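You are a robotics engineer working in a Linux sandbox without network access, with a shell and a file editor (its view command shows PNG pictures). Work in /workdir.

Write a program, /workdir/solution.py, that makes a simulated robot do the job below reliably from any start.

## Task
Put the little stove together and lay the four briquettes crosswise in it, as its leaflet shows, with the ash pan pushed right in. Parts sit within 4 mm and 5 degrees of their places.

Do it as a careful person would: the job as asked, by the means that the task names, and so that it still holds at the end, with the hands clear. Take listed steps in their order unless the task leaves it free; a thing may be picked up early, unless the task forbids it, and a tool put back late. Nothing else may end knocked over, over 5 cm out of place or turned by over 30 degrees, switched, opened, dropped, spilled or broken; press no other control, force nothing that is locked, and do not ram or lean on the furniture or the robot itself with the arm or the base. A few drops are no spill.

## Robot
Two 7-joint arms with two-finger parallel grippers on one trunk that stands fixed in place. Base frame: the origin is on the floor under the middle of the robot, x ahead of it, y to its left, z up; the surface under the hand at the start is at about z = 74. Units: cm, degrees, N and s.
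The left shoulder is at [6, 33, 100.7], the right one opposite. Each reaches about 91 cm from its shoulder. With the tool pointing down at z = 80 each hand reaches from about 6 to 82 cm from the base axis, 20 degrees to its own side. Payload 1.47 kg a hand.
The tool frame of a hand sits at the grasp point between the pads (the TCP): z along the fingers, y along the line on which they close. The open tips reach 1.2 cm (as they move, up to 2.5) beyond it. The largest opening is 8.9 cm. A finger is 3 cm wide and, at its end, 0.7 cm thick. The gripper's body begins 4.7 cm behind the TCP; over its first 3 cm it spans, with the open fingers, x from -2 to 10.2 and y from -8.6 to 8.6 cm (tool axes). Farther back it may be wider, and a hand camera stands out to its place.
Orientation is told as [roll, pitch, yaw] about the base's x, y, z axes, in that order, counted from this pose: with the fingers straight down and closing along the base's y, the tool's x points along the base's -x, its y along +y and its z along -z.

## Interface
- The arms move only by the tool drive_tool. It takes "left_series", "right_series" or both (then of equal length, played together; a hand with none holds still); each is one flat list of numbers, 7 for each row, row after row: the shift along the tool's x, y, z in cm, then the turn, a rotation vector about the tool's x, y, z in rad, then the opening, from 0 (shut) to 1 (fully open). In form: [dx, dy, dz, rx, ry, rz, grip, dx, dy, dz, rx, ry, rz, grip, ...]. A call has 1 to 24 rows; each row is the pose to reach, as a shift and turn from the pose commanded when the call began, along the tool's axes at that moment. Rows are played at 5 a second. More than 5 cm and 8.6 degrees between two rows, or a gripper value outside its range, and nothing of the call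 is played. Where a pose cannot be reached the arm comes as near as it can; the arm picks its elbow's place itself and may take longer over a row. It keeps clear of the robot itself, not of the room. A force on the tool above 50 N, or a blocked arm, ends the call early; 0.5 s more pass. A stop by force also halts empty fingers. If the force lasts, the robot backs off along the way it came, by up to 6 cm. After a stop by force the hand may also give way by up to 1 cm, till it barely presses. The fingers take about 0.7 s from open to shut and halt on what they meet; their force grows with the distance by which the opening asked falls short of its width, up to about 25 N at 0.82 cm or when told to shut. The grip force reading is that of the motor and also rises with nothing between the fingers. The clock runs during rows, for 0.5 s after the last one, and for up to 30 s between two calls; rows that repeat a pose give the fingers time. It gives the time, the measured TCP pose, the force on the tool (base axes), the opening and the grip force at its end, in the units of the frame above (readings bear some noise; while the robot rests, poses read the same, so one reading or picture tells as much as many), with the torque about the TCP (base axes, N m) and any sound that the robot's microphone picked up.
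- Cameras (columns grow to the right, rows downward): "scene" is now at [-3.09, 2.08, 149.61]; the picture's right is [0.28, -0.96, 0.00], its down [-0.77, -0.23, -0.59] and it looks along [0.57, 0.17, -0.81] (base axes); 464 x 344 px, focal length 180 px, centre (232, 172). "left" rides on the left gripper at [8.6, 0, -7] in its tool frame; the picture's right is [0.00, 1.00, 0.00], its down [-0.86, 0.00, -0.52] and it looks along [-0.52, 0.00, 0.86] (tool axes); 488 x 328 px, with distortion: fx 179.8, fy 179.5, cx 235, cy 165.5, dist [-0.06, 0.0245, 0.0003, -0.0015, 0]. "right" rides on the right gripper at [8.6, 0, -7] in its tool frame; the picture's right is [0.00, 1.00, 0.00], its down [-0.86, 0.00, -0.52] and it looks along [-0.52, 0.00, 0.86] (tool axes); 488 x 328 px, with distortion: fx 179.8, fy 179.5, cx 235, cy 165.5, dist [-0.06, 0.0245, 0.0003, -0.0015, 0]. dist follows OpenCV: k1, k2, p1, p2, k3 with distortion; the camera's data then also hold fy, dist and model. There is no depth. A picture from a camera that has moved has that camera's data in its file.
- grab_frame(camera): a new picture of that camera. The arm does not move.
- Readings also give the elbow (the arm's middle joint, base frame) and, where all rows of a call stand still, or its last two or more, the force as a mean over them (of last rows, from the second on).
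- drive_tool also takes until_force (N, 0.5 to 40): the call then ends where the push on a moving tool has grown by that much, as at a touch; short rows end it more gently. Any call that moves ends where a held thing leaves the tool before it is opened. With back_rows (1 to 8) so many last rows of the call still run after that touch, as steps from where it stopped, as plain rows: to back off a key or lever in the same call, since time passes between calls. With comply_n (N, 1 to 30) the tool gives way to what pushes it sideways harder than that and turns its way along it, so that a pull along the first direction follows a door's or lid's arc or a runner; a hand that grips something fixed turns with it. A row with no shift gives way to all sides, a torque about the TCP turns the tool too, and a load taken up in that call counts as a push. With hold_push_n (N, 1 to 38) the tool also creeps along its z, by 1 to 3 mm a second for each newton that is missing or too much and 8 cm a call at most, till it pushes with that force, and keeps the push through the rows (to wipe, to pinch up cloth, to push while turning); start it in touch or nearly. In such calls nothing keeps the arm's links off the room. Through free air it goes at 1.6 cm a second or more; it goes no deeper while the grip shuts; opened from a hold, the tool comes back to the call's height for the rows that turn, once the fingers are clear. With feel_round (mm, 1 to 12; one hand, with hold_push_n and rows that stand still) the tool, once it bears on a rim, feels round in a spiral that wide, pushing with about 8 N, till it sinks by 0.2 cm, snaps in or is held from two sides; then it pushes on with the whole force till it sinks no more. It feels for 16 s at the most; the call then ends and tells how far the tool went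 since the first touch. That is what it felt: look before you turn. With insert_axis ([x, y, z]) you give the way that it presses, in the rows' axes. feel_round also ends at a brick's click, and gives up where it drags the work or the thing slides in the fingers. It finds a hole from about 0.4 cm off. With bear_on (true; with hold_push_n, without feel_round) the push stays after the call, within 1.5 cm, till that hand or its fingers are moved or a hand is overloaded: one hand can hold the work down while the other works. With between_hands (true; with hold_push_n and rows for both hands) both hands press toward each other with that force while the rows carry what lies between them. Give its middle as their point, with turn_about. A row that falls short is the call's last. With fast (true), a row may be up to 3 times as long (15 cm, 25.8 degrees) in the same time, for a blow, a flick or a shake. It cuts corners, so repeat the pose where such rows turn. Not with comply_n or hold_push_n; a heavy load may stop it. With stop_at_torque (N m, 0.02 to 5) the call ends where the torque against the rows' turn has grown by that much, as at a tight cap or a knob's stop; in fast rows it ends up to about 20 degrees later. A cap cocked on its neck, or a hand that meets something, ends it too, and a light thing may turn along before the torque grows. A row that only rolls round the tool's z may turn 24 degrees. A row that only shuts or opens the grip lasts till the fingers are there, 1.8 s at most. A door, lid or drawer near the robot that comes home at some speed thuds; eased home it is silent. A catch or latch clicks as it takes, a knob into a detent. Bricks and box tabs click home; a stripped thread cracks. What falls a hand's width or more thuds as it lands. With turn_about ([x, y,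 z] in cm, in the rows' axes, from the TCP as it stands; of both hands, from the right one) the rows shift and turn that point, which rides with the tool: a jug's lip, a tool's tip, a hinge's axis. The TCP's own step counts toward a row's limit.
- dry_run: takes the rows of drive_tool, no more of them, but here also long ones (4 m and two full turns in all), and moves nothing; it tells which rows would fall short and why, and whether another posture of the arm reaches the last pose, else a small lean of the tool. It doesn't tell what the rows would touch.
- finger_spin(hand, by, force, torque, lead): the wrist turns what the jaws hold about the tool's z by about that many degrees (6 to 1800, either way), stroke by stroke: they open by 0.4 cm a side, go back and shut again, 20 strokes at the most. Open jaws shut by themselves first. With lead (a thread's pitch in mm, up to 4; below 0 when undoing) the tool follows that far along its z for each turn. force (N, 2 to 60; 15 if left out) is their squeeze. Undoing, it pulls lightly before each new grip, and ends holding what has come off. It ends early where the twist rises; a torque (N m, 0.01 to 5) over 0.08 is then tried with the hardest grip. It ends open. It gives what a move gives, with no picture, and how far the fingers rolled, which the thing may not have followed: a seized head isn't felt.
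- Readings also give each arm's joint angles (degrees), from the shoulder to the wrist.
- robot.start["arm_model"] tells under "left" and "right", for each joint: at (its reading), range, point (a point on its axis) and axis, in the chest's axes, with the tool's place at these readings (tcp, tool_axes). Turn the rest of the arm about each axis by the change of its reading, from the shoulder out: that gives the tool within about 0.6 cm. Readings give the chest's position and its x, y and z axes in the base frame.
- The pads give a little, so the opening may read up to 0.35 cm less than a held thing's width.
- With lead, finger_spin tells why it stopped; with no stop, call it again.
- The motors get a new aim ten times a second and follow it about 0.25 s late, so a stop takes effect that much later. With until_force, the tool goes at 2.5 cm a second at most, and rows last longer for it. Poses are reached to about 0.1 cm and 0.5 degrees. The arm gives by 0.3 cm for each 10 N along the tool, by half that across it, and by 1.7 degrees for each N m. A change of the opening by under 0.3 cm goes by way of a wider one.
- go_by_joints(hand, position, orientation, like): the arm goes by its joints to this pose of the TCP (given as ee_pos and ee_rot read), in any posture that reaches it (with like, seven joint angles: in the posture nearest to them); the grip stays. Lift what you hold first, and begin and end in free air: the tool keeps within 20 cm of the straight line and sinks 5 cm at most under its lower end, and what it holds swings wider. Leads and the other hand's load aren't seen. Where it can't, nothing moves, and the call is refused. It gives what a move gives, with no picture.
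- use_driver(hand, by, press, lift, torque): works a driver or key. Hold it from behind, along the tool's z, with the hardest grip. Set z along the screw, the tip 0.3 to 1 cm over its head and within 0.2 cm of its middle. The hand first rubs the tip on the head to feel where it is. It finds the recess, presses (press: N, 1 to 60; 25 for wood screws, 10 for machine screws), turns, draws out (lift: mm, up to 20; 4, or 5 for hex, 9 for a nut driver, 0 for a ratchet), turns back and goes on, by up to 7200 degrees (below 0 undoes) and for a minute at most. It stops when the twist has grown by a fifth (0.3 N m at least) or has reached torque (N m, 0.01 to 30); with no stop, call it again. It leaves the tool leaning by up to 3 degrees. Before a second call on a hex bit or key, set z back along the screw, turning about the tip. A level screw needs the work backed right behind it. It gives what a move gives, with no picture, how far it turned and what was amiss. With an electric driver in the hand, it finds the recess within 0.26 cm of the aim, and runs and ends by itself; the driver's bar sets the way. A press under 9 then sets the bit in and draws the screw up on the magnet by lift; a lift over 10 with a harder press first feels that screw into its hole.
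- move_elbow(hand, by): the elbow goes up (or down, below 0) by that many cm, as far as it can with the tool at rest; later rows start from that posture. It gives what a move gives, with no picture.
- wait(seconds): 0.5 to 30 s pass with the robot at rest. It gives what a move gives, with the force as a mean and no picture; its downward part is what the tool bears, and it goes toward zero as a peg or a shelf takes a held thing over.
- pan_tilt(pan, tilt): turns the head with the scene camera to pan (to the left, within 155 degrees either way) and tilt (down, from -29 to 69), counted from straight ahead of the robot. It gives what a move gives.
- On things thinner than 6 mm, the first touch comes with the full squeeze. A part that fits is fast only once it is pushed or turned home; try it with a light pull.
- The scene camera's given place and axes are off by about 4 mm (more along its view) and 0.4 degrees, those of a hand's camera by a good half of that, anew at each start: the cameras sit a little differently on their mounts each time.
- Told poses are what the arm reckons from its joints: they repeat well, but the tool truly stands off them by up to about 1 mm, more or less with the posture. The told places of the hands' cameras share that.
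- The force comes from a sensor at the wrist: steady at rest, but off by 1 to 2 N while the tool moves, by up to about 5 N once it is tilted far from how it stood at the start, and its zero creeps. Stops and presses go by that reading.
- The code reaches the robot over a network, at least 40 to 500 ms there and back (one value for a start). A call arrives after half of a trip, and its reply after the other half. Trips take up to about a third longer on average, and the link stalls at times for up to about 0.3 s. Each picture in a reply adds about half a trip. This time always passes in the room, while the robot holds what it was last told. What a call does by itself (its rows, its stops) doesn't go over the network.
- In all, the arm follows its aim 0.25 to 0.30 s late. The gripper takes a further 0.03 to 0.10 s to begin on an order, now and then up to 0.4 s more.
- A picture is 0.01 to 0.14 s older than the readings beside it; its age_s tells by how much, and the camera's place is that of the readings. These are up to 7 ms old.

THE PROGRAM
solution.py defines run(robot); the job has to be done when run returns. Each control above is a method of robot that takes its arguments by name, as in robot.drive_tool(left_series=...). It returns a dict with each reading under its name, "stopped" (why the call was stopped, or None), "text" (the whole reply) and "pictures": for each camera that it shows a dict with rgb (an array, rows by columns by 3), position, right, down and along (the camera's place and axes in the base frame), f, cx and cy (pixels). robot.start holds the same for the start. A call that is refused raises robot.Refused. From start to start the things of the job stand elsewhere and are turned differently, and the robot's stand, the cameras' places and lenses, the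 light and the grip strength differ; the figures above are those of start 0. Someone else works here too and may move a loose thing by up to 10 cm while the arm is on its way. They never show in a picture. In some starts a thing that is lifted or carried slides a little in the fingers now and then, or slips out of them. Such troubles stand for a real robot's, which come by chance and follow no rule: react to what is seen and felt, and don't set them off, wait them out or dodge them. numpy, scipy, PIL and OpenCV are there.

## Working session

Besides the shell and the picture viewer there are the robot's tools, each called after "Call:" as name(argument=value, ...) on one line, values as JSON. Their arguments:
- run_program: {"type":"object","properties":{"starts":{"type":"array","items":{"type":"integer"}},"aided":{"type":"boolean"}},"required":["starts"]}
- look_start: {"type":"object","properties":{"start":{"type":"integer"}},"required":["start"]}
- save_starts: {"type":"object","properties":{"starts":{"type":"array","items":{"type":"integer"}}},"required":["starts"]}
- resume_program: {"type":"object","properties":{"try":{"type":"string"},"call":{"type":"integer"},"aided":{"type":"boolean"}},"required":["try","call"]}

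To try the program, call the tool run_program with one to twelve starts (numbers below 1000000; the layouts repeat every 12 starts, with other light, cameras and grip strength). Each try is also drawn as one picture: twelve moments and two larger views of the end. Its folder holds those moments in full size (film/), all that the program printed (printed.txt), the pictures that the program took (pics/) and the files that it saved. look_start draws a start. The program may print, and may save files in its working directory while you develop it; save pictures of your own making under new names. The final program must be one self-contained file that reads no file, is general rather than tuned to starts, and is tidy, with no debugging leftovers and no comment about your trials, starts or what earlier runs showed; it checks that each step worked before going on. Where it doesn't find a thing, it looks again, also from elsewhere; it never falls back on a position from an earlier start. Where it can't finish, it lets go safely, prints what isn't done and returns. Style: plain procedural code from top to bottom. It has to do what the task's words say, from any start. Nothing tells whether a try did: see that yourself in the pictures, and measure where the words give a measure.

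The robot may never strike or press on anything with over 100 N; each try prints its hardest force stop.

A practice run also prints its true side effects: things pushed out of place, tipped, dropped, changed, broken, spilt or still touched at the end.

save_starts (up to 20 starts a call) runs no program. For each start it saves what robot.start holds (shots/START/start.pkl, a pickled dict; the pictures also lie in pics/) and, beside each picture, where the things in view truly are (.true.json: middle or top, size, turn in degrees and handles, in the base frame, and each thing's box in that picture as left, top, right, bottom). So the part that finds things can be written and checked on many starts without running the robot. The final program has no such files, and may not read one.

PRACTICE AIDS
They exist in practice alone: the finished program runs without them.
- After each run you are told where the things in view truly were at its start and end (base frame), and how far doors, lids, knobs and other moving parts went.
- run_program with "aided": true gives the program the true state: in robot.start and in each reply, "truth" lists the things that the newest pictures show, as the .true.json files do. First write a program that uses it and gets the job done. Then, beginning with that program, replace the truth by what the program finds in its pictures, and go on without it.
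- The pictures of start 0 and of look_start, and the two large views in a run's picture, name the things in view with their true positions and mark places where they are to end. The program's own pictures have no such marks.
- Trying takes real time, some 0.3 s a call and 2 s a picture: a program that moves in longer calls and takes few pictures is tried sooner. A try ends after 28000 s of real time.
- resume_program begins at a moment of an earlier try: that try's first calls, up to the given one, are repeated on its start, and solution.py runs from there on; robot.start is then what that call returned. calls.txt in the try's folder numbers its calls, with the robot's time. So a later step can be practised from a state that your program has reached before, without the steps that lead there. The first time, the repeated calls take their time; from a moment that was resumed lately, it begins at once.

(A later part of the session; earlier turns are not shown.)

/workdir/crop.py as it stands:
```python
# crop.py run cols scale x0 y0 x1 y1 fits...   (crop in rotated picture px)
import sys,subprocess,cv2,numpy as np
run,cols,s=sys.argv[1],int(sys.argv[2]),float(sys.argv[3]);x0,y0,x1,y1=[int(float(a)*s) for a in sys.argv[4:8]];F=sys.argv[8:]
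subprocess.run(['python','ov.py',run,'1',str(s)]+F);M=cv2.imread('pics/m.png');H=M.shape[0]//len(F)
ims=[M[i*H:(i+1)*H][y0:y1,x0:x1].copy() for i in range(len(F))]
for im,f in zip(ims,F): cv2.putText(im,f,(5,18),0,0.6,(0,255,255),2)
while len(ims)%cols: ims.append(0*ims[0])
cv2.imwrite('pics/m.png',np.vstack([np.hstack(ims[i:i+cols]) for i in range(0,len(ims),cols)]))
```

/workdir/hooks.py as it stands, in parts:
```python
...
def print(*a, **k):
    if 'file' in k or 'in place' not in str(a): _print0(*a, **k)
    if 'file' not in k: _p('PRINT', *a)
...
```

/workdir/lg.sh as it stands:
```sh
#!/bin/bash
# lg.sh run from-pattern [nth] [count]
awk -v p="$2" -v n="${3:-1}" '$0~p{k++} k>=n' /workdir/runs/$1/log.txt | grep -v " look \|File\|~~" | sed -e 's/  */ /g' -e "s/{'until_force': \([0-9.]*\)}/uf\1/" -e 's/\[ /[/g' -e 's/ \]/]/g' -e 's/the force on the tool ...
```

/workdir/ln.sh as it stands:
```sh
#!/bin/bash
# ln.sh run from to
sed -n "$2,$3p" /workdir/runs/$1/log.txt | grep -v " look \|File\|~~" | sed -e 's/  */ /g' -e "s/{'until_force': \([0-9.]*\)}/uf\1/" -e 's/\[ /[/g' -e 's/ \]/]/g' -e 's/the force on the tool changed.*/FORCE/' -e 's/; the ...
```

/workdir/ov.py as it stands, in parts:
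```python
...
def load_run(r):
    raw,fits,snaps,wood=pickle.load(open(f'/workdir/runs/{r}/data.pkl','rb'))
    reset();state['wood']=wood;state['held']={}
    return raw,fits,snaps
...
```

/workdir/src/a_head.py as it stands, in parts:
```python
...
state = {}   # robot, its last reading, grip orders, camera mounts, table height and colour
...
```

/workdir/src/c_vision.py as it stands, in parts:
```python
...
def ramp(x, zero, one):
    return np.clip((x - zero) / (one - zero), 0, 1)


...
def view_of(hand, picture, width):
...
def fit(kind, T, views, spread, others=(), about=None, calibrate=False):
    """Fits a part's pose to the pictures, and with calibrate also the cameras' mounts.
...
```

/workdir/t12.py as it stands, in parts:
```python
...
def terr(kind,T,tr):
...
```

```bash
cd /workdir && ./ln.sh 013_start6 455 492 | cut -c1-150; ./ln.sh 013_start6 585 606 | cut -c1-150
```

```text
 640.8 fit108 held narrow tile share 0.66 moved [0. 0.01 -0.05] [0. -0.13 0.09] ERR [0.02 0.06 -0.17] -0.1 tilt 0.1/0
 640.8 fit109 held narrow tile share 0.73 moved [-0.01 -0.01 -0.03] [-0. -0.04 -0.03] ERR [0.04 0.08 -0.15] -0.2 tilt 0.1/0
 640.8 >> lower_in left 
 645.8 #259 l 17 [59.14 6.25 100.61] [0. 0.1 -139.7] F [0.3 0.2 -2.5] op 1.21 
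 645.8 fit110 held narrow tile share 0.75 moved [0.02 0.02 -0.05] [0.02 -0.12 0.11] ERR [-0. -0.03 -0.18] 0.3 tilt 0.1/0
 645.8 fit111 held narrow tile share 0.75 moved [0. -0. -0.03] [-0. -0.02 -0.14] ERR [0.01 -0. -0.15] 0.1 tilt 0.2/0
 645.8 fit112 frame frame share 0.75 moved [-0.06 0.04 -0.04] [0.01 -0. 0.22] ERR [0.02 0.05 -0.06] 0.5 tilt 0.0/0
 645.8 >> line_up left False
 648.7 #261 l 4 uf5 [59.08 6.35 97.11] [-0.1 0. -139.2] F [0. -0.5 -2.6] op 1.21 
 648.7 fit113 held narrow tile share 0.82 moved [0.47 -0.03 -0.33] [-0.03 -2.1 -0.17] ERR [-0.44 -0.03 -0.4] -0.5 tilt 1.9/0
 648.7 fit114 held narrow tile share 0.82 moved [0. -0.01 -0.01] [-0.01 -0.01 -0.06] ERR [-0.44 -0.03 -0.41] -0.5 tilt 1.9/0
 648.7 fit115 frame frame share 0.74 moved [-0.01 -0.03 -0.02] [-0.03 0. 0.08] ERR [0.01 0.02 -0.08] 0.6 tilt 0.0/0
 648.7 misfit 0.44 [0.43 -0.03 -0.32] [-0.09 -1.89 -0.14]
 650.4 #263 l 1 uf5 [59.24 6.41 97.45] [0. 1.6 -139.3] F [0.5 0.2 -2.4] op 1.21 
 650.4 fit116 held narrow tile share 0.81 moved [0.03 -0.01 -0.03] [-0.01 -0.12 -0.05] ERR [-0.35 0.01 -0.31] -0.5 tilt 0.5/2
 650.4 fit117 held narrow tile share 0.81 moved [0.01 -0.01 -0.01] [-0.01 -0.04 -0.04] ERR [-0.34 0.01 -0.29] -0.5 tilt 0.4/2
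 650.4 fit118 frame frame share 0.85 moved [-0.02 -0. -0.01] [0. 0. -0.05] ERR [-0.01 0.02 -0.09] 0.6 tilt 0.0/0
 650.4 misfit 0.08 [0.03 0.07 0.] [0.02 -0.37 -0.09]
 652.2 #265 l 1 uf5 [59.18 6.38 97.49] [-0.2 2.2 -139.2] F [0.5 -0.4 -2.6] op 1.21 
 652.2 fit119 held narrow tile share 0.83 moved [0.02 -0.02 -0.03] [-0.01 -0.13 -0.05] ERR [-0.28 -0.03 -0.26] -0.5 tilt 0.3/2
 652.2 fit120 held narrow tile share 0.83 moved [0.01 -0.01 -0.01] [-0.01 -0.04 -0.04] ERR [-0.27 -0.04 -0.24] -0.5 tilt 0.4/2
 652.2 fit121 frame frame share 0.77 moved [0.02 -0.01 0.03] [-0.01 0.02 -0.05] ERR [0.01 0.01 -0.06] 0.5 tilt 0.1/0
 652.2 misfit 0.05 [-0.04 -0.05 0.03] [-0.2 0.29 -0.02]
 652.2 >> sink left 3
 655.0 #267 l 7 uf3 [59.19 6.41 96.35] [-0.3 2.3 -139.2] F [0.6 0.1 -1.6] op 1.21 stopped in row 7 (left hand): FORCE
 656.3 #268 l 2 [59.2 6.43 97.41] [0.2 2.1 -139.2] F [0.2 0.1 -2.7] op 1.21 
 656.3 >> line_up left True
 657.4 #269 l 1 uf5 [59.2 6.43 97.45] [0.2 2.1 -139.2] F [0.3 0.5 -2.6] op 1.21 
 657.4 fit122 held narrow tile share 0.82 moved [0.01 -0.01 -0.02] [-0. -0.01 -0.08] ERR [-0.34 -0.04 -0.22] -0.6 tilt 0.2/2
 657.4 fit123 held narrow tile share 0.81 moved [0. -0. -0.] [0. -0. -0.02] ERR [-0.34 -0.04 -0.22] -0.6 tilt 0.2/2
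 657.4 fit124 frame frame share 0.76 moved [0. -0. -0.] [0. 0.03 -0.05] ERR [0.01 0.01 -0.07] 0.5 tilt 0.1/0
 657.4 misfit 0.05 [-0.05 0.01 -0.05] [0.25 0.14 -0.05]
 657.4 >> sink left 3
 696.0 fit161 held narrow tile share 0.79 moved [-0.01 -0. 0.01] [0. 0.05 -0.] ERR [-0.22 0.01 -0.2] -0.6 tilt 0.4/2
 696.0 fit162 held narrow tile share 0.79 moved [-0. 0. 0.] [0. 0. 0.] ERR [-0.22 0.01 -0.2] -0.6 tilt 0.4/2
 696.0 fit163 frame frame share 0.80 moved [-0.03 -0.03 -0.03] [-0.03 -0.01 -0.04] ERR [-0.06 0. -0.11] 0.5 tilt 0.2/0
 696.0 misfit 0.16 [-0.15 0.08 0.04] [-0.03 0.4 -0.14]
 697.7 #307 l 1 uf5 [59.11 6.33 97.44] [0.1 2. -139.3] F [0.2 -0.2 -2.6] op 1.21 
 697.7 fit164 held narrow tile share 0.82 moved [-0. 0.01 0.] [0.01 0.01 0.03] ERR [-0.28 0.02 -0.22] -0.6 tilt 0.2/2
 697.7 fit165 held narrow tile share 0.82 moved [0. 0. 0.] [0. 0. 0.01] ERR [-0.28 0.02 -0.22] -0.6 tilt 0.2/2
 697.7 fit166 frame frame share 0.88 moved [0. 0. -0.01] [-0.02 -0. 0.05] ERR [-0.06 0.01 -0.12] 0.6 tilt 0.3/0
 697.7 misfit 0.09 [-0.09 0.08 0.03] [0.39 0.23 -0.16]
 699.5 #309 l 1 uf5 [59.03 6.27 97.34] [-0.3 1.8 -139.3] F [0.5 -0.2 -2.4] op 1.21 
 699.5 fit167 held narrow tile share 0.81 moved [-0.44 0. 0.29] [0. 1.95 -0.09] ERR [0.12 -0.02 0.1] -0.7 tilt 1.9/2
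 699.5 fit168 held narrow tile share 0.81 moved [-0.01 0. 0.01] [0. 0.02 -0.02] ERR [0.13 -0.02 0.1] -0.7 tilt 1.9/2
 699.5 fit169 frame frame share 0.89 moved [-0. 0.01 0.01] [0.02 0.01 -0.06] ERR [-0.06 0.02 -0.1] 0.5 tilt 0.3/0
 699.5 misfit 0.49 [-0.49 -0.04 0.24] [0.02 2.01 -0.18]
 701.2 #311 l 1 uf5 [58.96 6.2 97.18] [-0.3 -0.4 -139.3] F [0.5 0. -2.3] op 1.21 
 701.2 fit170 held narrow tile share 0.82 moved [-0.01 -0. 0.02] [-0.01 0. -0.04] ERR [0.01 -0. -0.1] -0.7 tilt 0.4/1
 701.2 fit171 held narrow tile share 0.82 moved [-0. -0. 0.] [-0.01 0. -0.01] ERR [0.01 -0. -0.1] -0.8 tilt 0.4/1
 701.2 fit172 frame frame share 0.76 moved [-0.01 -0. -0.03] [0.01 0. 0.07] ERR [-0.08 0.01 -0.13] 0.6 tilt 0.3/0
```

```bash
cd /workdir && OMP_NUM_THREADS=1 python ov.py 013_start6 2 1.7 111+112 114+115 123+124 171+172
```

```text
(no output)
```

View /workdir/pics/m.png

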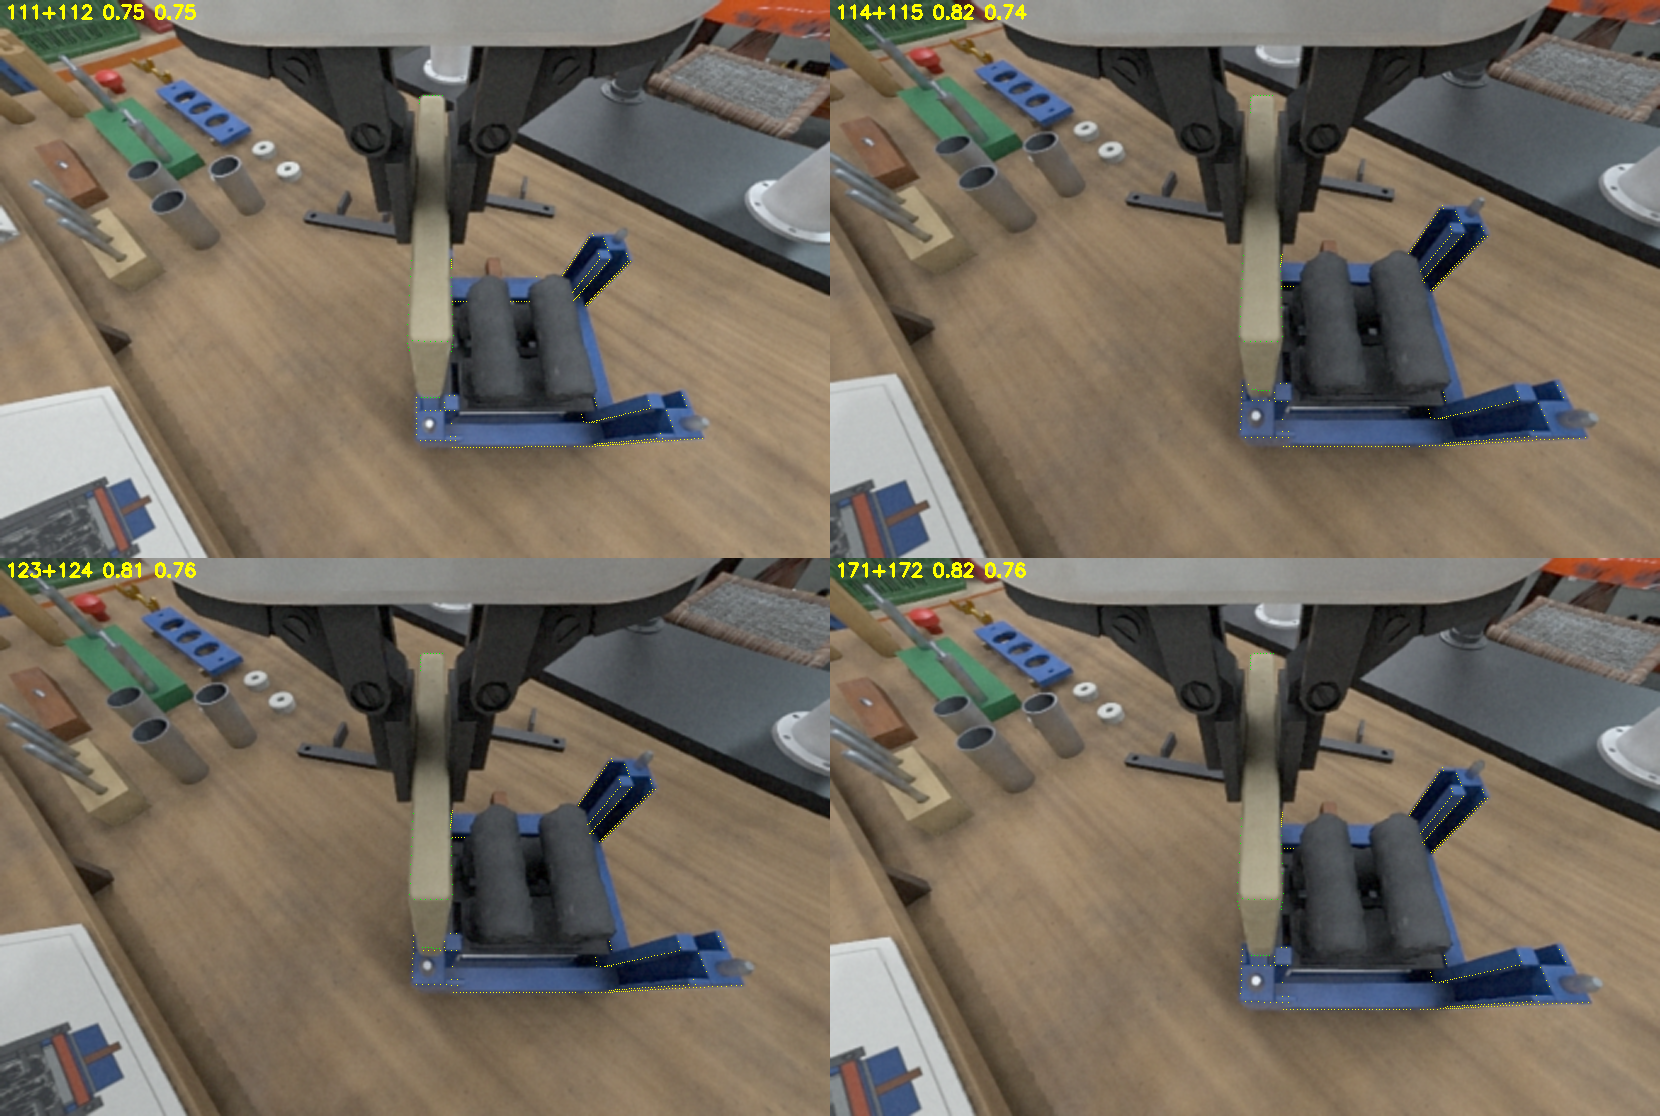

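```bash
cd /workdir && OMP_NUM_THREADS=1 python crop.py 013_start6 4 6 225 185 290 265 111 113 122 170; cat t13.py
```

```text
from t12 import *
raw,fits,snaps=load_run(sys.argv[1])
for i in map(int,sys.argv[2:]):
    f=fits[i];state['mount']=f['mount'];v=V(raw,f['ids'][-1]);T=f['T'];k=f['kind']
    P,D,S=visible_edges(k,T,v,f['others']);J,c,own,err,worth,outl=edge_evidence(k,T,v,f['others'],f['about'],8)
    keys=[tuple(np.round(p*(1-abs(d)),1))+(int(np.argmax(abs(d))),) for p,d in zip(P,D)]
    print('fit',i)
    for key in sorted(set(keys)):
        m=np.array([q==key for q in keys]);pr=c[m].mean(0)
        pk=[(float(np.arange(-8,8.1,.5)[j]),int(pr[j]),round(float(own[m][:,j].mean()),1)) for j in range(1,32) if pr[j]>=pr[j-1] and pr[j]>pr[j+1] and pr[j]>6]
        print(np.array(key),m.sum(),'err %.1f'%err[m].mean(),'J',J[m][:,:6].mean(0).round(1),pk)
    R,sh=fit(k,T,[v],f['spread'],f['others'],f['about']);print(terr(k,T,raw[f['ids'][-1]][3]),terr(k,R,raw[f['ids'][-1]][3]),sh)
```

View /workdir/pics/m.png

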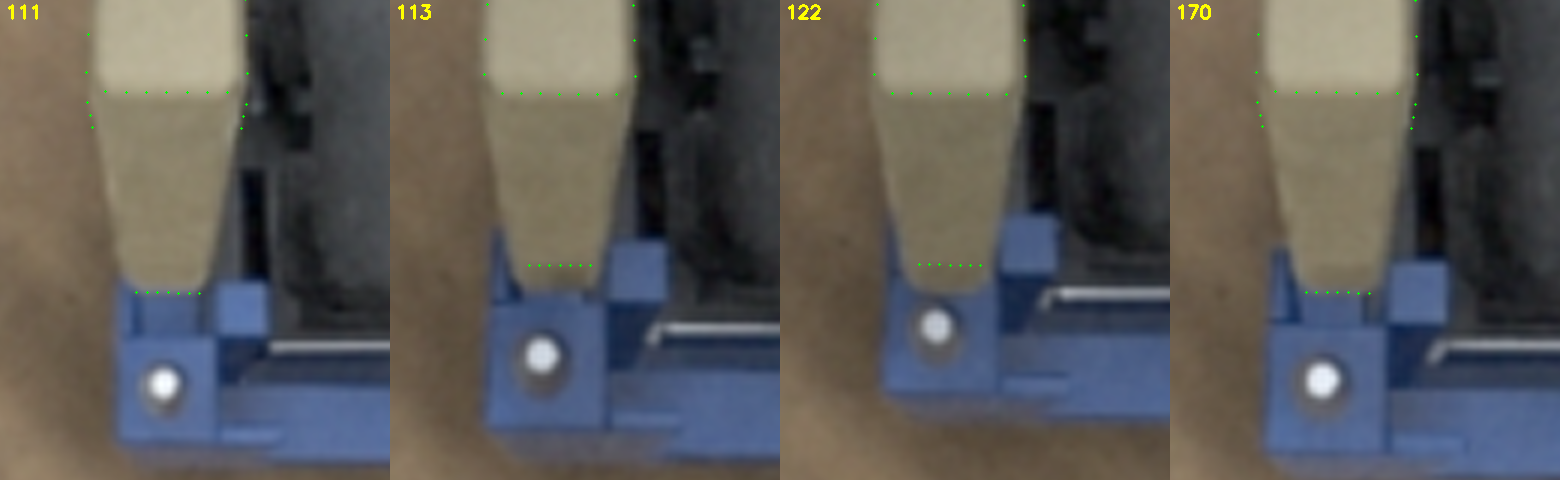

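```bash
cd /workdir && cat t12.py; OMP_NUM_THREADS=1 python t13.py 013_start6 113 2>&1 | tail -12
```

```text
# replay logged fits; error statistics against truth
from ov import *
import sys,collections
exec(open('hooks.py').read().split('def _from_truth')[1].split('def _err')[0].join(['def _from_truth','']))
np.set_printoptions(precision=2,suppress=True,linewidth=200)
def terr(kind,T,tr):
    tr=tr['things'] if isinstance(tr,dict) else tr
    c=[t for t in tr if _from_truth(t) and _from_truth(t)[0]==kind]
    if not c: return None
    t=min(c,key=lambda t:norm(_from_truth(t)[1][:3,3]-T[:3,3]));B=_from_truth(t)[1]
    h=t['centre'][2]-t['foot_top_z'][0]
    B[2,3]=t['centre'][2]-t['size'][2]/2
    D=inv(B)@T;a=yaw_of(D)
    if kind not in('frame','pan','pot rest'): a=(a+90)%180-90
    if t['tilt']>1.5: return None
    return np.r_[D[:3,3],a,np.degrees(np.arccos(min(T[2,2],1)))-t['tilt']]
if __name__=='__main__':
  S=collections.defaultdict(list)
  for r in sys.argv[2:]:
    raw,fits,snaps=load_run(r)
    for i,f in enumerate(fits):
        if f['who'] not in('measure_held','measure_frame','measure_loose','build_in') or (sys.argv[1]!='all' and sys.argv[1] not in f['kind']): continue
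        if f['kind']=='frame' and i%3: continue
        state['mount']=f['mount'];vs=[V(raw,j) for j in f['ids']]
        R,sh=fit(f['kind'],f['T'],vs,f['spread'],f['others'],f['about'])
        e,e0=terr(f['kind'],R,raw[f['ids'][-1]][3]),terr(f['kind'],f['R'],raw[f['ids'][-1]][3])
        if e is not None and e0 is not None: S[f['who'],f['kind']].append(np.r_[e,sh,e0,f['share']])
  for k,v in sorted(S.items()):
    v=np.array(v);print('%-14s %-12s n=%2d'%(*k,len(v)),'new',np.sqrt((v[:,:5]**2).mean(0)),'max',abs(v[:,:2]).max(0),'sh %.2f %.2f'%(v[:,5].mean(),v[:,5].min()),'| old',np.sqrt((v[:,6:11]**2).mean(0)),abs(v[:,6:8]).max(0),'%.2f'%v[:,11].mean())
fit 113
[-6.  -0.6  0.   2. ] 3 err 1.3 J [-4.5 21.1 -0.  -0.4 -0.1  2.2] [(1.0, 57, 1.0), (3.5, 9, 1.0)]
[-6. -0.  0.  1.] 7 err 0.8 J [12.3  0.   2.   0.   1.7 -0. ] [(-4.5, 15, 1.0), (-0.5, 17, 0.8), (6.0, 9, 0.3)]
[-6.  -0.   8.5  1. ] 7 err 1.4 J [21.7  0.   7.7  0.  -0.6 -0. ] [(0.5, 21, 1.0)]
[-6.   0.6  0.   2. ] 4 err 1.3 J [ 4.8 20.6  0.  -0.5  0.1  2.1] [(-0.5, 23, 1.0)]
[-0.  -0.6  8.5  0. ] 11 err 1.2 J [ 0.  19.4  1.5 -0.2 -0.1  1.2] [(0.5, 49, 1.0)]
[-0.   0.6  8.5  0. ] 10 err 1.2 J [-0.  20.  -1.6 -0.2  0.1  1.4] [(-1.5, 26, 1.0)]
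[ 6.  -0.   8.5  1. ] 7 err 0.9 J [ 6.5 -0.  12.5  0.   1.4 -0. ] [(-6.0, 32, 0.3), (-3.0, 25, 0.3), (0.5, 47, 1.0), (2.0, 8, 1.0), (3.0, 6, 1.0)]
[ 0.04 -0.07 -0.12 -0.3   0.21] [-0.44 -0.03 -0.45 -0.46  1.91] 0.8192771084337349
```

```bash
cd /workdir && cat > t16.py <<'EOF'
# replay fits with variants given as text substitutions; python t16.py variant-file-key runs
from t12 import *
import inspect
SRC=open('src/c_vision.py').read()
VAR=eval(open('variants.py').read())
def use(key):
    s=SRC
    for a,b in VAR[key]:
        assert a in s,a
        s=s.replace(a,b)
    import ov,dev
    exec(s,dev.__dict__);return dev
if __name__=='__main__':
  keys=sys.argv[1].split(',');what=sys.argv[2]
  R={}
  data={r:load_run(r)+(dict(state['wood']),) for r in sys.argv[3:]}
  for key in keys:
    d=use(key);S=collections.defaultdict(list)
    for r,(raw,fits,snaps,wood) in data.items():
      state['wood']=wood
      for i,f in enumerate(fits):
        who=f['who']
        if who not in('measure_held','measure_frame','measure_loose','build_in'): continue
        if who=='measure_held': who='wide' if f['spread'][4]>1 else 'tight'
        if what!='all' and not any(w in who+' '+f['kind'] for w in what.split(',')): continue
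        if who=='tight' or (who in('measure_frame','measure_loose') and i%3): continue
        if r=='013_start6' and 113<i<169: continue
        state['mount']=f['mount'];vs=[d.view_of(*raw[j][:3]) for j in f['ids']]
        T,sh=d.fit(f['kind'],f['T'],vs,f['spread'],f['others'],f['about'])
        e=terr(f['kind'],T,raw[f['ids'][-1]][3])
        if e is not None and abs(e[:2]).max()<2: S[who,f['kind']].append(np.r_[e,sh])
    print('==',key)
    for k,v in sorted(S.items()):
      v=np.array(v);print('%-8s %-11s n=%3d'%(k[0][-8:],k[1],len(v)),'mean z %.2f'%v[:,2].mean(),'rms',np.sqrt((v[:,:5]**2).mean(0)),'gross',int(((abs(v[:,:3]).max(1)>0.35)|(v[:,4]>1.5)).sum()),'sh %.2f %.2f'%(v[:,5].mean(),v[:,5].min()),flush=True)
EOF
cat > variants.py <<'EOF'
(lambda out,w1: {
'base':[],
'out':out,
'w1':w1,
'outw1':out+w1,
})([('''    own = np.maximum(own[:, 8:] * sides[:, :1], own[:, :-8] * sides[:, 1:])
''','''    own = ramp(own, 0, 0.5)
    inner = np.maximum(own[:, 8:] * sides[:, :1], own[:, :-8] * sides[:, 1:])
    own = inner * (1 - 0.7 * np.maximum(own[:, 8:] * ~sides[:, :1], own[:, :-8] * ~sides[:, 1:]))
'''),('0.3 + 0.7 * ramp(own, 0, 0.5)','0.3 + 0.7 * own')],
[('(worth / error)[:, None] ** 0.5','(worth / error ** 0.5)[:, None]')])
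EOF
export OMP_NUM_THREADS=1; (time python t16.py base,out all 013_start{0..11} > o1.txt 2>&1) 2>&1 | grep real & python t16.py w1,outw1 all 013_start{0..11} > o2.txt 2>&1; wait; cat o1.txt o2.txt
```

```text
real	2m29.987s
== base
build_in briquette   n= 47 mean z 0.07 rms [0.08 0.07 0.09 0.49 0.28] gross 0 sh 0.71 0.54
build_in grate       n= 12 mean z 0.06 rms [0.07 0.08 0.09 0.29 0.46] gross 0 sh 0.90 0.82
build_in narrow tile n= 22 mean z -0.06 rms [0.09 0.06 0.09 0.3  0.54] gross 0 sh 0.89 0.74
build_in pan         n= 12 mean z 0.07 rms [0.07 0.1  0.1  0.38 0.93] gross 0 sh 0.78 0.75
build_in pot rest    n= 17 mean z 0.11 rms [0.06 0.06 0.14 0.31 0.21] gross 0 sh 0.86 0.78
build_in wide tile   n= 20 mean z -0.06 rms [0.08 0.08 0.08 0.41 0.51] gross 0 sh 0.86 0.74
re_frame frame       n=230 mean z 0.10 rms [0.08 0.07 0.12 0.31 0.16] gross 1 sh 0.78 0.46
re_loose briquette   n= 65 mean z 0.05 rms [0.08 0.09 0.06 0.71 0.  ] gross 0 sh 0.84 0.73
re_loose grate       n= 22 mean z 0.07 rms [0.1  0.06 0.08 0.28 0.06] gross 0 sh 0.93 0.85
re_loose narrow tile n= 24 mean z -0.01 rms [0.09 0.07 0.03 0.39 0.02] gross 0 sh 0.84 0.76
re_loose pan         n= 14 mean z -0.03 rms [0.11 0.08 0.06 0.32 0.03] gross 0 sh 0.86 0.79
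re_loose pot rest    n= 30 mean z 0.08 rms [0.07 0.07 0.11 0.33 0.03] gross 0 sh 0.90 0.78
re_loose wide tile   n= 22 mean z -0.00 rms [0.11 0.09 0.03 0.64 0.03] gross 0 sh 0.87 0.78
wide     briquette   n=138 mean z 0.23 rms [0.37 0.06 0.3  0.39 0.69] gross 46 sh 0.73 0.38
wide     grate       n= 57 mean z -0.00 rms [0.05 0.07 0.06 0.31 0.34] gross 0 sh 0.90 0.87
wide     narrow tile n=101 mean z -0.08 rms [0.11 0.07 0.11 0.38 0.39] gross 2 sh 0.78 0.62
wide     pan         n= 61 mean z -0.01 rms [0.07 0.09 0.08 0.32 0.34] gross 0 sh 0.87 0.77
wide     pot rest    n= 88 mean z 0.09 rms [0.06 0.07 0.13 0.28 0.62] gross 5 sh 0.86 0.74
wide     wide tile   n= 67 mean z -0.12 rms [0.09 0.09 0.15 0.36 0.53] gross 1 sh 0.84 0.69
== out
build_in briquette   n= 47 mean z 0.07 rms [0.09 0.09 0.09 0.51 0.28] gross 0 sh 0.60 0.45
build_in grate       n= 12 mean z 0.10 rms [0.09 0.08 0.12 0.3  0.46] gross 0 sh 0.86 0.79
build_in narrow tile n= 22 mean z -0.06 rms [0.09 0.06 0.09 0.31 0.54] gross 0 sh 0.88 0.72
build_in pan         n= 12 mean z 0.07 rms [0.07 0.1  0.1  0.38 0.93] gross 0 sh 0.78 0.75
build_in pot rest    n= 17 mean z 0.12 rms [0.06 0.06 0.14 0.31 0.22] gross 0 sh 0.83 0.73
build_in wide tile   n= 20 mean z -0.05 rms [0.07 0.08 0.08 0.4  0.53] gross 0 sh 0.87 0.80
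re_frame frame       n=230 mean z 0.10 rms [0.08 0.07 0.12 0.31 0.16] gross 1 sh 0.78 0.46
re_loose briquette   n= 65 mean z 0.05 rms [0.08 0.09 0.06 0.73 0.  ] gross 0 sh 0.81 0.71
re_loose grate       n= 22 mean z 0.07 rms [0.1  0.06 0.08 0.3  0.06] gross 0 sh 0.91 0.82
re_loose narrow tile n= 24 mean z -0.01 rms [0.09 0.07 0.03 0.52 0.02] gross 0 sh 0.83 0.75
re_loose pan         n= 14 mean z -0.03 rms [0.11 0.08 0.06 0.32 0.03] gross 0 sh 0.86 0.79
re_loose pot rest    n= 30 mean z 0.08 rms [0.07 0.07 0.11 0.34 0.03] gross 0 sh 0.89 0.72
re_loose wide tile   n= 22 mean z -0.00 rms [0.11 0.08 0.03 0.61 0.03] gross 0 sh 0.87 0.83
wide     briquette   n=138 mean z 0.21 rms [0.31 0.06 0.28 0.4  0.64] gross 39 sh 0.67 0.40
wide     grate       n= 57 mean z -0.01 rms [0.05 0.07 0.06 0.3  0.35] gross 0 sh 0.88 0.82
wide     narrow tile n=101 mean z -0.07 rms [0.1  0.07 0.1  0.38 0.34] gross 1 sh 0.79 0.64
wide     pan         n= 61 mean z -0.01 rms [0.07 0.09 0.08 0.32 0.34] gross 0 sh 0.87 0.77
wide     pot rest    n= 88 mean z 0.09 rms [0.06 0.07 0.13 0.28 0.65] gross 7 sh 0.83 0.68
wide     wide tile   n= 67 mean z -0.11 rms [0.09 0.08 0.13 0.36 0.51] gross 0 sh 0.83 0.69
== w1
build_in briquette   n= 47 mean z 0.07 rms [0.08 0.07 0.09 0.49 0.28] gross 0 sh 0.71 0.55
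build_in grate       n= 12 mean z 0.06 rms [0.07 0.08 0.09 0.29 0.45] gross 0 sh 0.90 0.81
build_in narrow tile n= 22 mean z -0.06 rms [0.09 0.06 0.09 0.3  0.54] gross 0 sh 0.89 0.74
build_in pan         n= 12 mean z 0.07 rms [0.07 0.1  0.1  0.38 0.93] gross 0 sh 0.78 0.75
build_in pot rest    n= 17 mean z 0.11 rms [0.06 0.06 0.14 0.31 0.21] gross 0 sh 0.86 0.78
build_in wide tile   n= 20 mean z -0.06 rms [0.07 0.08 0.08 0.42 0.52] gross 0 sh 0.86 0.74
re_frame frame       n=230 mean z 0.10 rms [0.08 0.07 0.12 0.31 0.16] gross 1 sh 0.78 0.46
re_loose briquette   n= 65 mean z 0.05 rms [0.09 0.09 0.06 0.71 0.  ] gross 0 sh 0.84 0.73
re_loose grate       n= 22 mean z 0.07 rms [0.1  0.06 0.08 0.28 0.06] gross 0 sh 0.93 0.85
re_loose narrow tile n= 24 mean z -0.01 rms [0.09 0.07 0.03 0.39 0.02] gross 0 sh 0.84 0.76
re_loose pan         n= 14 mean z -0.03 rms [0.11 0.08 0.06 0.32 0.03] gross 0 sh 0.86 0.78
re_loose pot rest    n= 30 mean z 0.08 rms [0.07 0.07 0.11 0.33 0.03] gross 0 sh 0.90 0.78
re_loose wide tile   n= 22 mean z -0.00 rms [0.12 0.09 0.03 0.63 0.03] gross 0 sh 0.87 0.74
wide     briquette   n=138 mean z 0.22 rms [0.34 0.06 0.28 0.39 0.69] gross 41 sh 0.73 0.38
wide     grate       n= 57 mean z -0.00 rms [0.05 0.07 0.06 0.3  0.34] gross 0 sh 0.90 0.87
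wide     narrow tile n=101 mean z -0.08 rms [0.12 0.07 0.12 0.38 0.41] gross 3 sh 0.78 0.62
wide     pan         n= 61 mean z -0.01 rms [0.07 0.09 0.08 0.32 0.35] gross 0 sh 0.87 0.77
wide     pot rest    n= 88 mean z 0.09 rms [0.06 0.07 0.13 0.28 0.62] gross 5 sh 0.86 0.74
wide     wide tile   n= 67 mean z -0.12 rms [0.09 0.09 0.15 0.36 0.53] gross 1 sh 0.84 0.68
== outw1
build_in briquette   n= 47 mean z 0.07 rms [0.09 0.07 0.09 0.5  0.27] gross 0 sh 0.60 0.44
build_in grate       n= 12 mean z 0.10 rms [0.09 0.08 0.12 0.29 0.43] gross 0 sh 0.86 0.79
build_in narrow tile n= 22 mean z -0.06 rms [0.09 0.06 0.09 0.31 0.54] gross 0 sh 0.88 0.72
build_in pan         n= 12 mean z 0.07 rms [0.07 0.1  0.1  0.38 0.93] gross 0 sh 0.78 0.75
build_in pot rest    n= 17 mean z 0.12 rms [0.06 0.06 0.14 0.31 0.22] gross 0 sh 0.83 0.73
build_in wide tile   n= 20 mean z -0.05 rms [0.07 0.08 0.08 0.4  0.53] gross 0 sh 0.87 0.80
re_frame frame       n=230 mean z 0.10 rms [0.08 0.07 0.12 0.31 0.16] gross 1 sh 0.78 0.46
re_loose briquette   n= 65 mean z 0.05 rms [0.08 0.08 0.06 0.73 0.  ] gross 0 sh 0.81 0.70
re_loose grate       n= 22 mean z 0.07 rms [0.1  0.06 0.08 0.3  0.06] gross 0 sh 0.91 0.82
re_loose narrow tile n= 24 mean z -0.01 rms [0.09 0.07 0.03 0.52 0.02] gross 0 sh 0.83 0.75
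re_loose pan         n= 14 mean z -0.03 rms [0.11 0.08 0.06 0.32 0.03] gross 0 sh 0.86 0.79
re_loose pot rest    n= 30 mean z 0.08 rms [0.07 0.07 0.11 0.34 0.03] gross 0 sh 0.89 0.72
re_loose wide tile   n= 22 mean z -0.00 rms [0.11 0.08 0.03 0.6  0.03] gross 0 sh 0.87 0.77
wide     briquette   n=138 mean z 0.21 rms [0.3  0.06 0.27 0.4  0.65] gross 36 sh 0.67 0.41
wide     grate       n= 57 mean z -0.01 rms [0.05 0.07 0.06 0.3  0.35] gross 0 sh 0.88 0.82
wide     narrow tile n=101 mean z -0.07 rms [0.1  0.07 0.1  0.38 0.34] gross 1 sh 0.79 0.65
wide     pan         n= 61 mean z -0.01 rms [0.07 0.09 0.08 0.32 0.35] gross 0 sh 0.87 0.77
wide     pot rest    n= 88 mean z 0.09 rms [0.06 0.07 0.13 0.28 0.63] gross 6 sh 0.83 0.68
wide     wide tile   n= 67 mean z -0.11 rms [0.08 0.08 0.13 0.36 0.51] gross 0 sh 0.83 0.69
```

```bash
cd /workdir && for k in briquette grate pan "narrow tile" "wide tile" "pot rest"; do echo -n "$k: "; grep -h "PRINT $k in place" runs/013_start*/log.txt | sed -e 's/.*within \(.*\) cm and \(.*\) degrees/\1|\2/' | sort -r | head -8 | tr '\n' ' '; echo; done; for s in 0 4 8; do ./lg.sh 013_start$s ">> slide_in" 1 24 | grep -v " held " | cut -c1-140; done
```

```text
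briquette: 0.29|0.9 0.24|0.4 0.23|0.4 0.19|0.6 0.18|0.8 0.18|0.4 0.17|0.4 0.17|0.1 
grate: 0.12|0.2 0.10|0.5 0.10|0.4 0.10|0.3 0.09|0.1 0.08|0.5 0.08|0.5 0.08|0.2 
pan: 0.15|0.9 0.12|0.7 0.11|0.8 0.11|0.8 0.10|0.9 0.09|1.0 0.09|0.8 0.09|0.8 
narrow tile: 0.19|1.1 0.18|0.3 0.15|1.1 0.13|0.4 0.12|0.5 0.11|0.8 0.11|0.5 0.11|0.5 
wide tile: 0.27|0.5 0.21|0.5 0.18|0.8 0.13|1.1 0.13|0.4 0.13|0.2 0.12|0.7 0.11|0.6 
pot rest: 0.28|0.3 0.16|0.4 0.16|0.3 0.14|0.3 0.13|0.4 0.13|0.3 0.13|0.2 0.12|0.5 
 140.0 >> slide_in left 
 142.5 #50 l 4 [44.77 1.13 94.29] [0. 0.1 174.9] F [0.2 0.2 -1.1] op 1.61 J [-12 112 33] 
 149.8 #52 l 15 uf5 [44.74 1.06 80.26] [-0.1 -0.1 174.9] F [-0.1 -0.1 -1.] op 1.61 J [-10 121 31] 
 152.6 #54 l 3 uf5 [44.74 1.12 77.65] [-0.1 -0.1 174.9] F [0.1 -0.1 -1.1] op 1.61 J [-11 121 29] 
 154.5 #56 l 1 uf5 [44.75 1.12 77.67] [-0.1 -0.1 174.9] F [0.1 0.1 -1.] op 1.61 J [-11 121 29] 
 160.0 #57 l 23 uf4 [55.88 0.05 77.61] [0. -0.1 174.9] F [-0.1 0.1 -1.4] op 1.61 J [-10 96 23] 
 160.0 >> line_up left 
 161.1 #58 l 1 uf5 [55.98 0.11 77.56] [0. -0.1 174.9] F [-0.1 0.1 -1.3] op 1.61 J [-10 96 23] 
 161.1 fit16 frame frame share 0.77 moved [0.07 -0.01 0.09] [-0.06 -0.01 -0.06] ERR [0.04 -0. 0.06] -0.3 tilt 0.1/0
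 161.1 misfit 0.11 [0.04 0.07 -0.1] [0.03 -0.14 0.17]
 166.2 #60 l 17 uf3 [58.85 -0.25 77.45] [-0.1 -0.3 174.4] F [-0.5 -0.1 -1.2] op 1.61 J [-10 87 21] stopped in row 17 (left hand): FORCE
 166.2 >> release left
 167.9 #61 l 3 [58.85 -0.26 77.45] [-0.1 -0.3 174.4] F [0.1 0. 0.2] op 2.21 J [-10 87 21] 
 169.7 #62 l 4 [58.83 -0.24 81.97] [-0.1 -0.3 174.4] F [0. -0.2 0.4] op 2.21 J [-10 86 22] 
 169.7 fit17 frame frame share 0.83 moved [-0.03 0.02 -0.02] [0. 0.03 0.] ERR [0.01 0.01 0.04] -0.3 tilt 0.1/0
 169.7 fit18 build_in pan share 0.76 moved [-0. 0.06 -0.15] [0.01 0.9 0.08] ERR [0. 0.05 -0.01] -0.6 tilt 1.0/0
 135.6 >> slide_in left 
 140.1 #50 l 16 [43.4 1.09 94.42] [0.3 0. 174.1] F [0. -0.5 -1.] op 1.6 J [14 114 36] 
 147.1 #52 l 15 uf5 [43.43 1.16 80.36] [-0.1 0.4 174.4] F [0.1 0.2 -0.8] op 1.6 J [9 124 38] 
 149.5 #54 l 3 uf5 [43.41 1.18 77.77] [-0.1 0.1 174.4] F [0.2 -0.2 -1.5] op 1.6 J [9 124 39] 
 151.0 #56 l 1 uf5 [43.43 1.08 77.74] [-0.1 0.2 174.4] F [0.3 -0.1 -1.] op 1.6 J [9 124 39] 
 156.4 #57 l 23 uf4 [54.64 0.05 77.78] [-0.1 0.2 174.4] F [0. 0.4 -0.8] op 1.6 J [7 99 32] 
 156.4 >> line_up left 
 157.4 #58 l 1 uf5 [54.61 -0.01 77.64] [-0.1 0.2 174.4] F [0.3 -0.1 -1.1] op 1.6 J [7 99 32] 
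 157.4 fit16 frame frame share 0.76 moved [0.06 0.05 0.1] [-0.07 -0. 0.02] ERR [-0.05 0.06 0.13] 0.3 tilt 0.0/0
 157.4 misfit 0.10 [-0.09 0.08 -0.13] [0.02 -0.15 -0.12]
 162.3 #60 l 17 uf3 [57.65 -0.33 77.61] [-0.1 0.2 174.4] F [-0.5 0.3 -1.2] op 1.6 J [6 91 31] stopped in row 17 (left hand): FORCE
 162.3 >> release left
 163.9 #61 l 3 [57.65 -0.34 77.59] [-0.1 0.2 174.4] F [0.2 0. 0.] op 2.21 J [6 91 31] 
 165.2 #62 l 3 [57.64 -0.31 82.11] [-0.1 0.2 174.4] F [0.1 -0.1 -0.1] op 2.21 J [7 90 30] 
 165.2 fit17 frame frame share 0.84 moved [0. 0.01 -0.05] [-0. 0.03 -0.04] ERR [-0.05 0.07 0.08] 0.3 tilt 0.1/0
 165.2 fit18 build_in pan share 0.77 moved [-0.01 0.01 -0.19] [0. 1.2 -0.01] ERR [0.14 0.03 0.04] 0.3 tilt 1.0/0
 133.0 >> slide_in right 
 136.7 #51 r 13 [44.74 -34.23 94.38] [0.1 0. -105.1] F [-0.2 -0.4 -0.8] op 1.6 J [25 136 -83] 
 143.3 #53 r 14 uf5 [44.82 -34.17 80.4] [0.1 -0.2 -104.7] F [-0.1 -0.2 -1.3] op 1.6 J [26 146 -75] 
 145.4 #55 r 3 uf5 [44.81 -34.18 77.75] [0. -0.2 -104.7] F [-0.3 0. -1.3] op 1.6 J [24 146 -72] 
 146.7 #57 r 1 uf5 [44.82 -34.19 77.78] [0.1 -0.2 -104.7] F [0. -0.2 -1.4] op 1.6 J [24 146 -72] 
 151.9 #58 r 23 uf4 [47.73 -23.37 77.84] [-0.1 0.1 -104.8] F [-0.4 -0.2 -1.3] op 1.6 J [30 137 -52] 
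 151.9 >> line_up right 
 152.8 #59 r 1 uf5 [47.71 -23.41 77.79] [0. 0.1 -104.8] F [-0.3 -0.3 -1.6] op 1.6 J [30 138 -52] 
 152.8 fit16 frame frame share 0.85 moved [-0.03 -0.01 0.09] [-0.08 0.01 0.12] ERR [-0.04 0.07 0.16] 0.2 tilt 0.1/0
 152.8 misfit 0.01 [0.01 0. -0.01] [0.05 -0.23 0.01]
 157.5 #61 r 17 uf3 [48.55 -20.53 77.62] [0. 0.1 -104.8] F [-0.2 -0.6 -1.5] op 1.6 J [30 134 -48] stopped in row 17 (right hand): FORCE
 157.5 >> release right
 158.9 #62 r 3 [48.54 -20.53 77.62] [-0.1 0.1 -104.8] F [-0.2 -0.2 0.2] op 2.24 J [30 134 -48] 
 160.2 #63 r 3 [48.52 -20.5 82.12] [0. 0.2 -104.8] F [-0.3 -0.2 -0.3] op 2.24 J [33 133 -53] 
 160.2 fit17 frame frame share 0.86 moved [0. 0.02 -0.02] [-0.02 0.04 -0.07] ERR [-0.04 0.08 0.14] 0.1 tilt 0.1/0
 160.2 fit18 build_in pan share 0.78 moved [-0. -0.04 -0.19] [0.09 1.09 0.09] ERR [0.03 -0.09 0.1] 0.3 tilt 0.9/0
```

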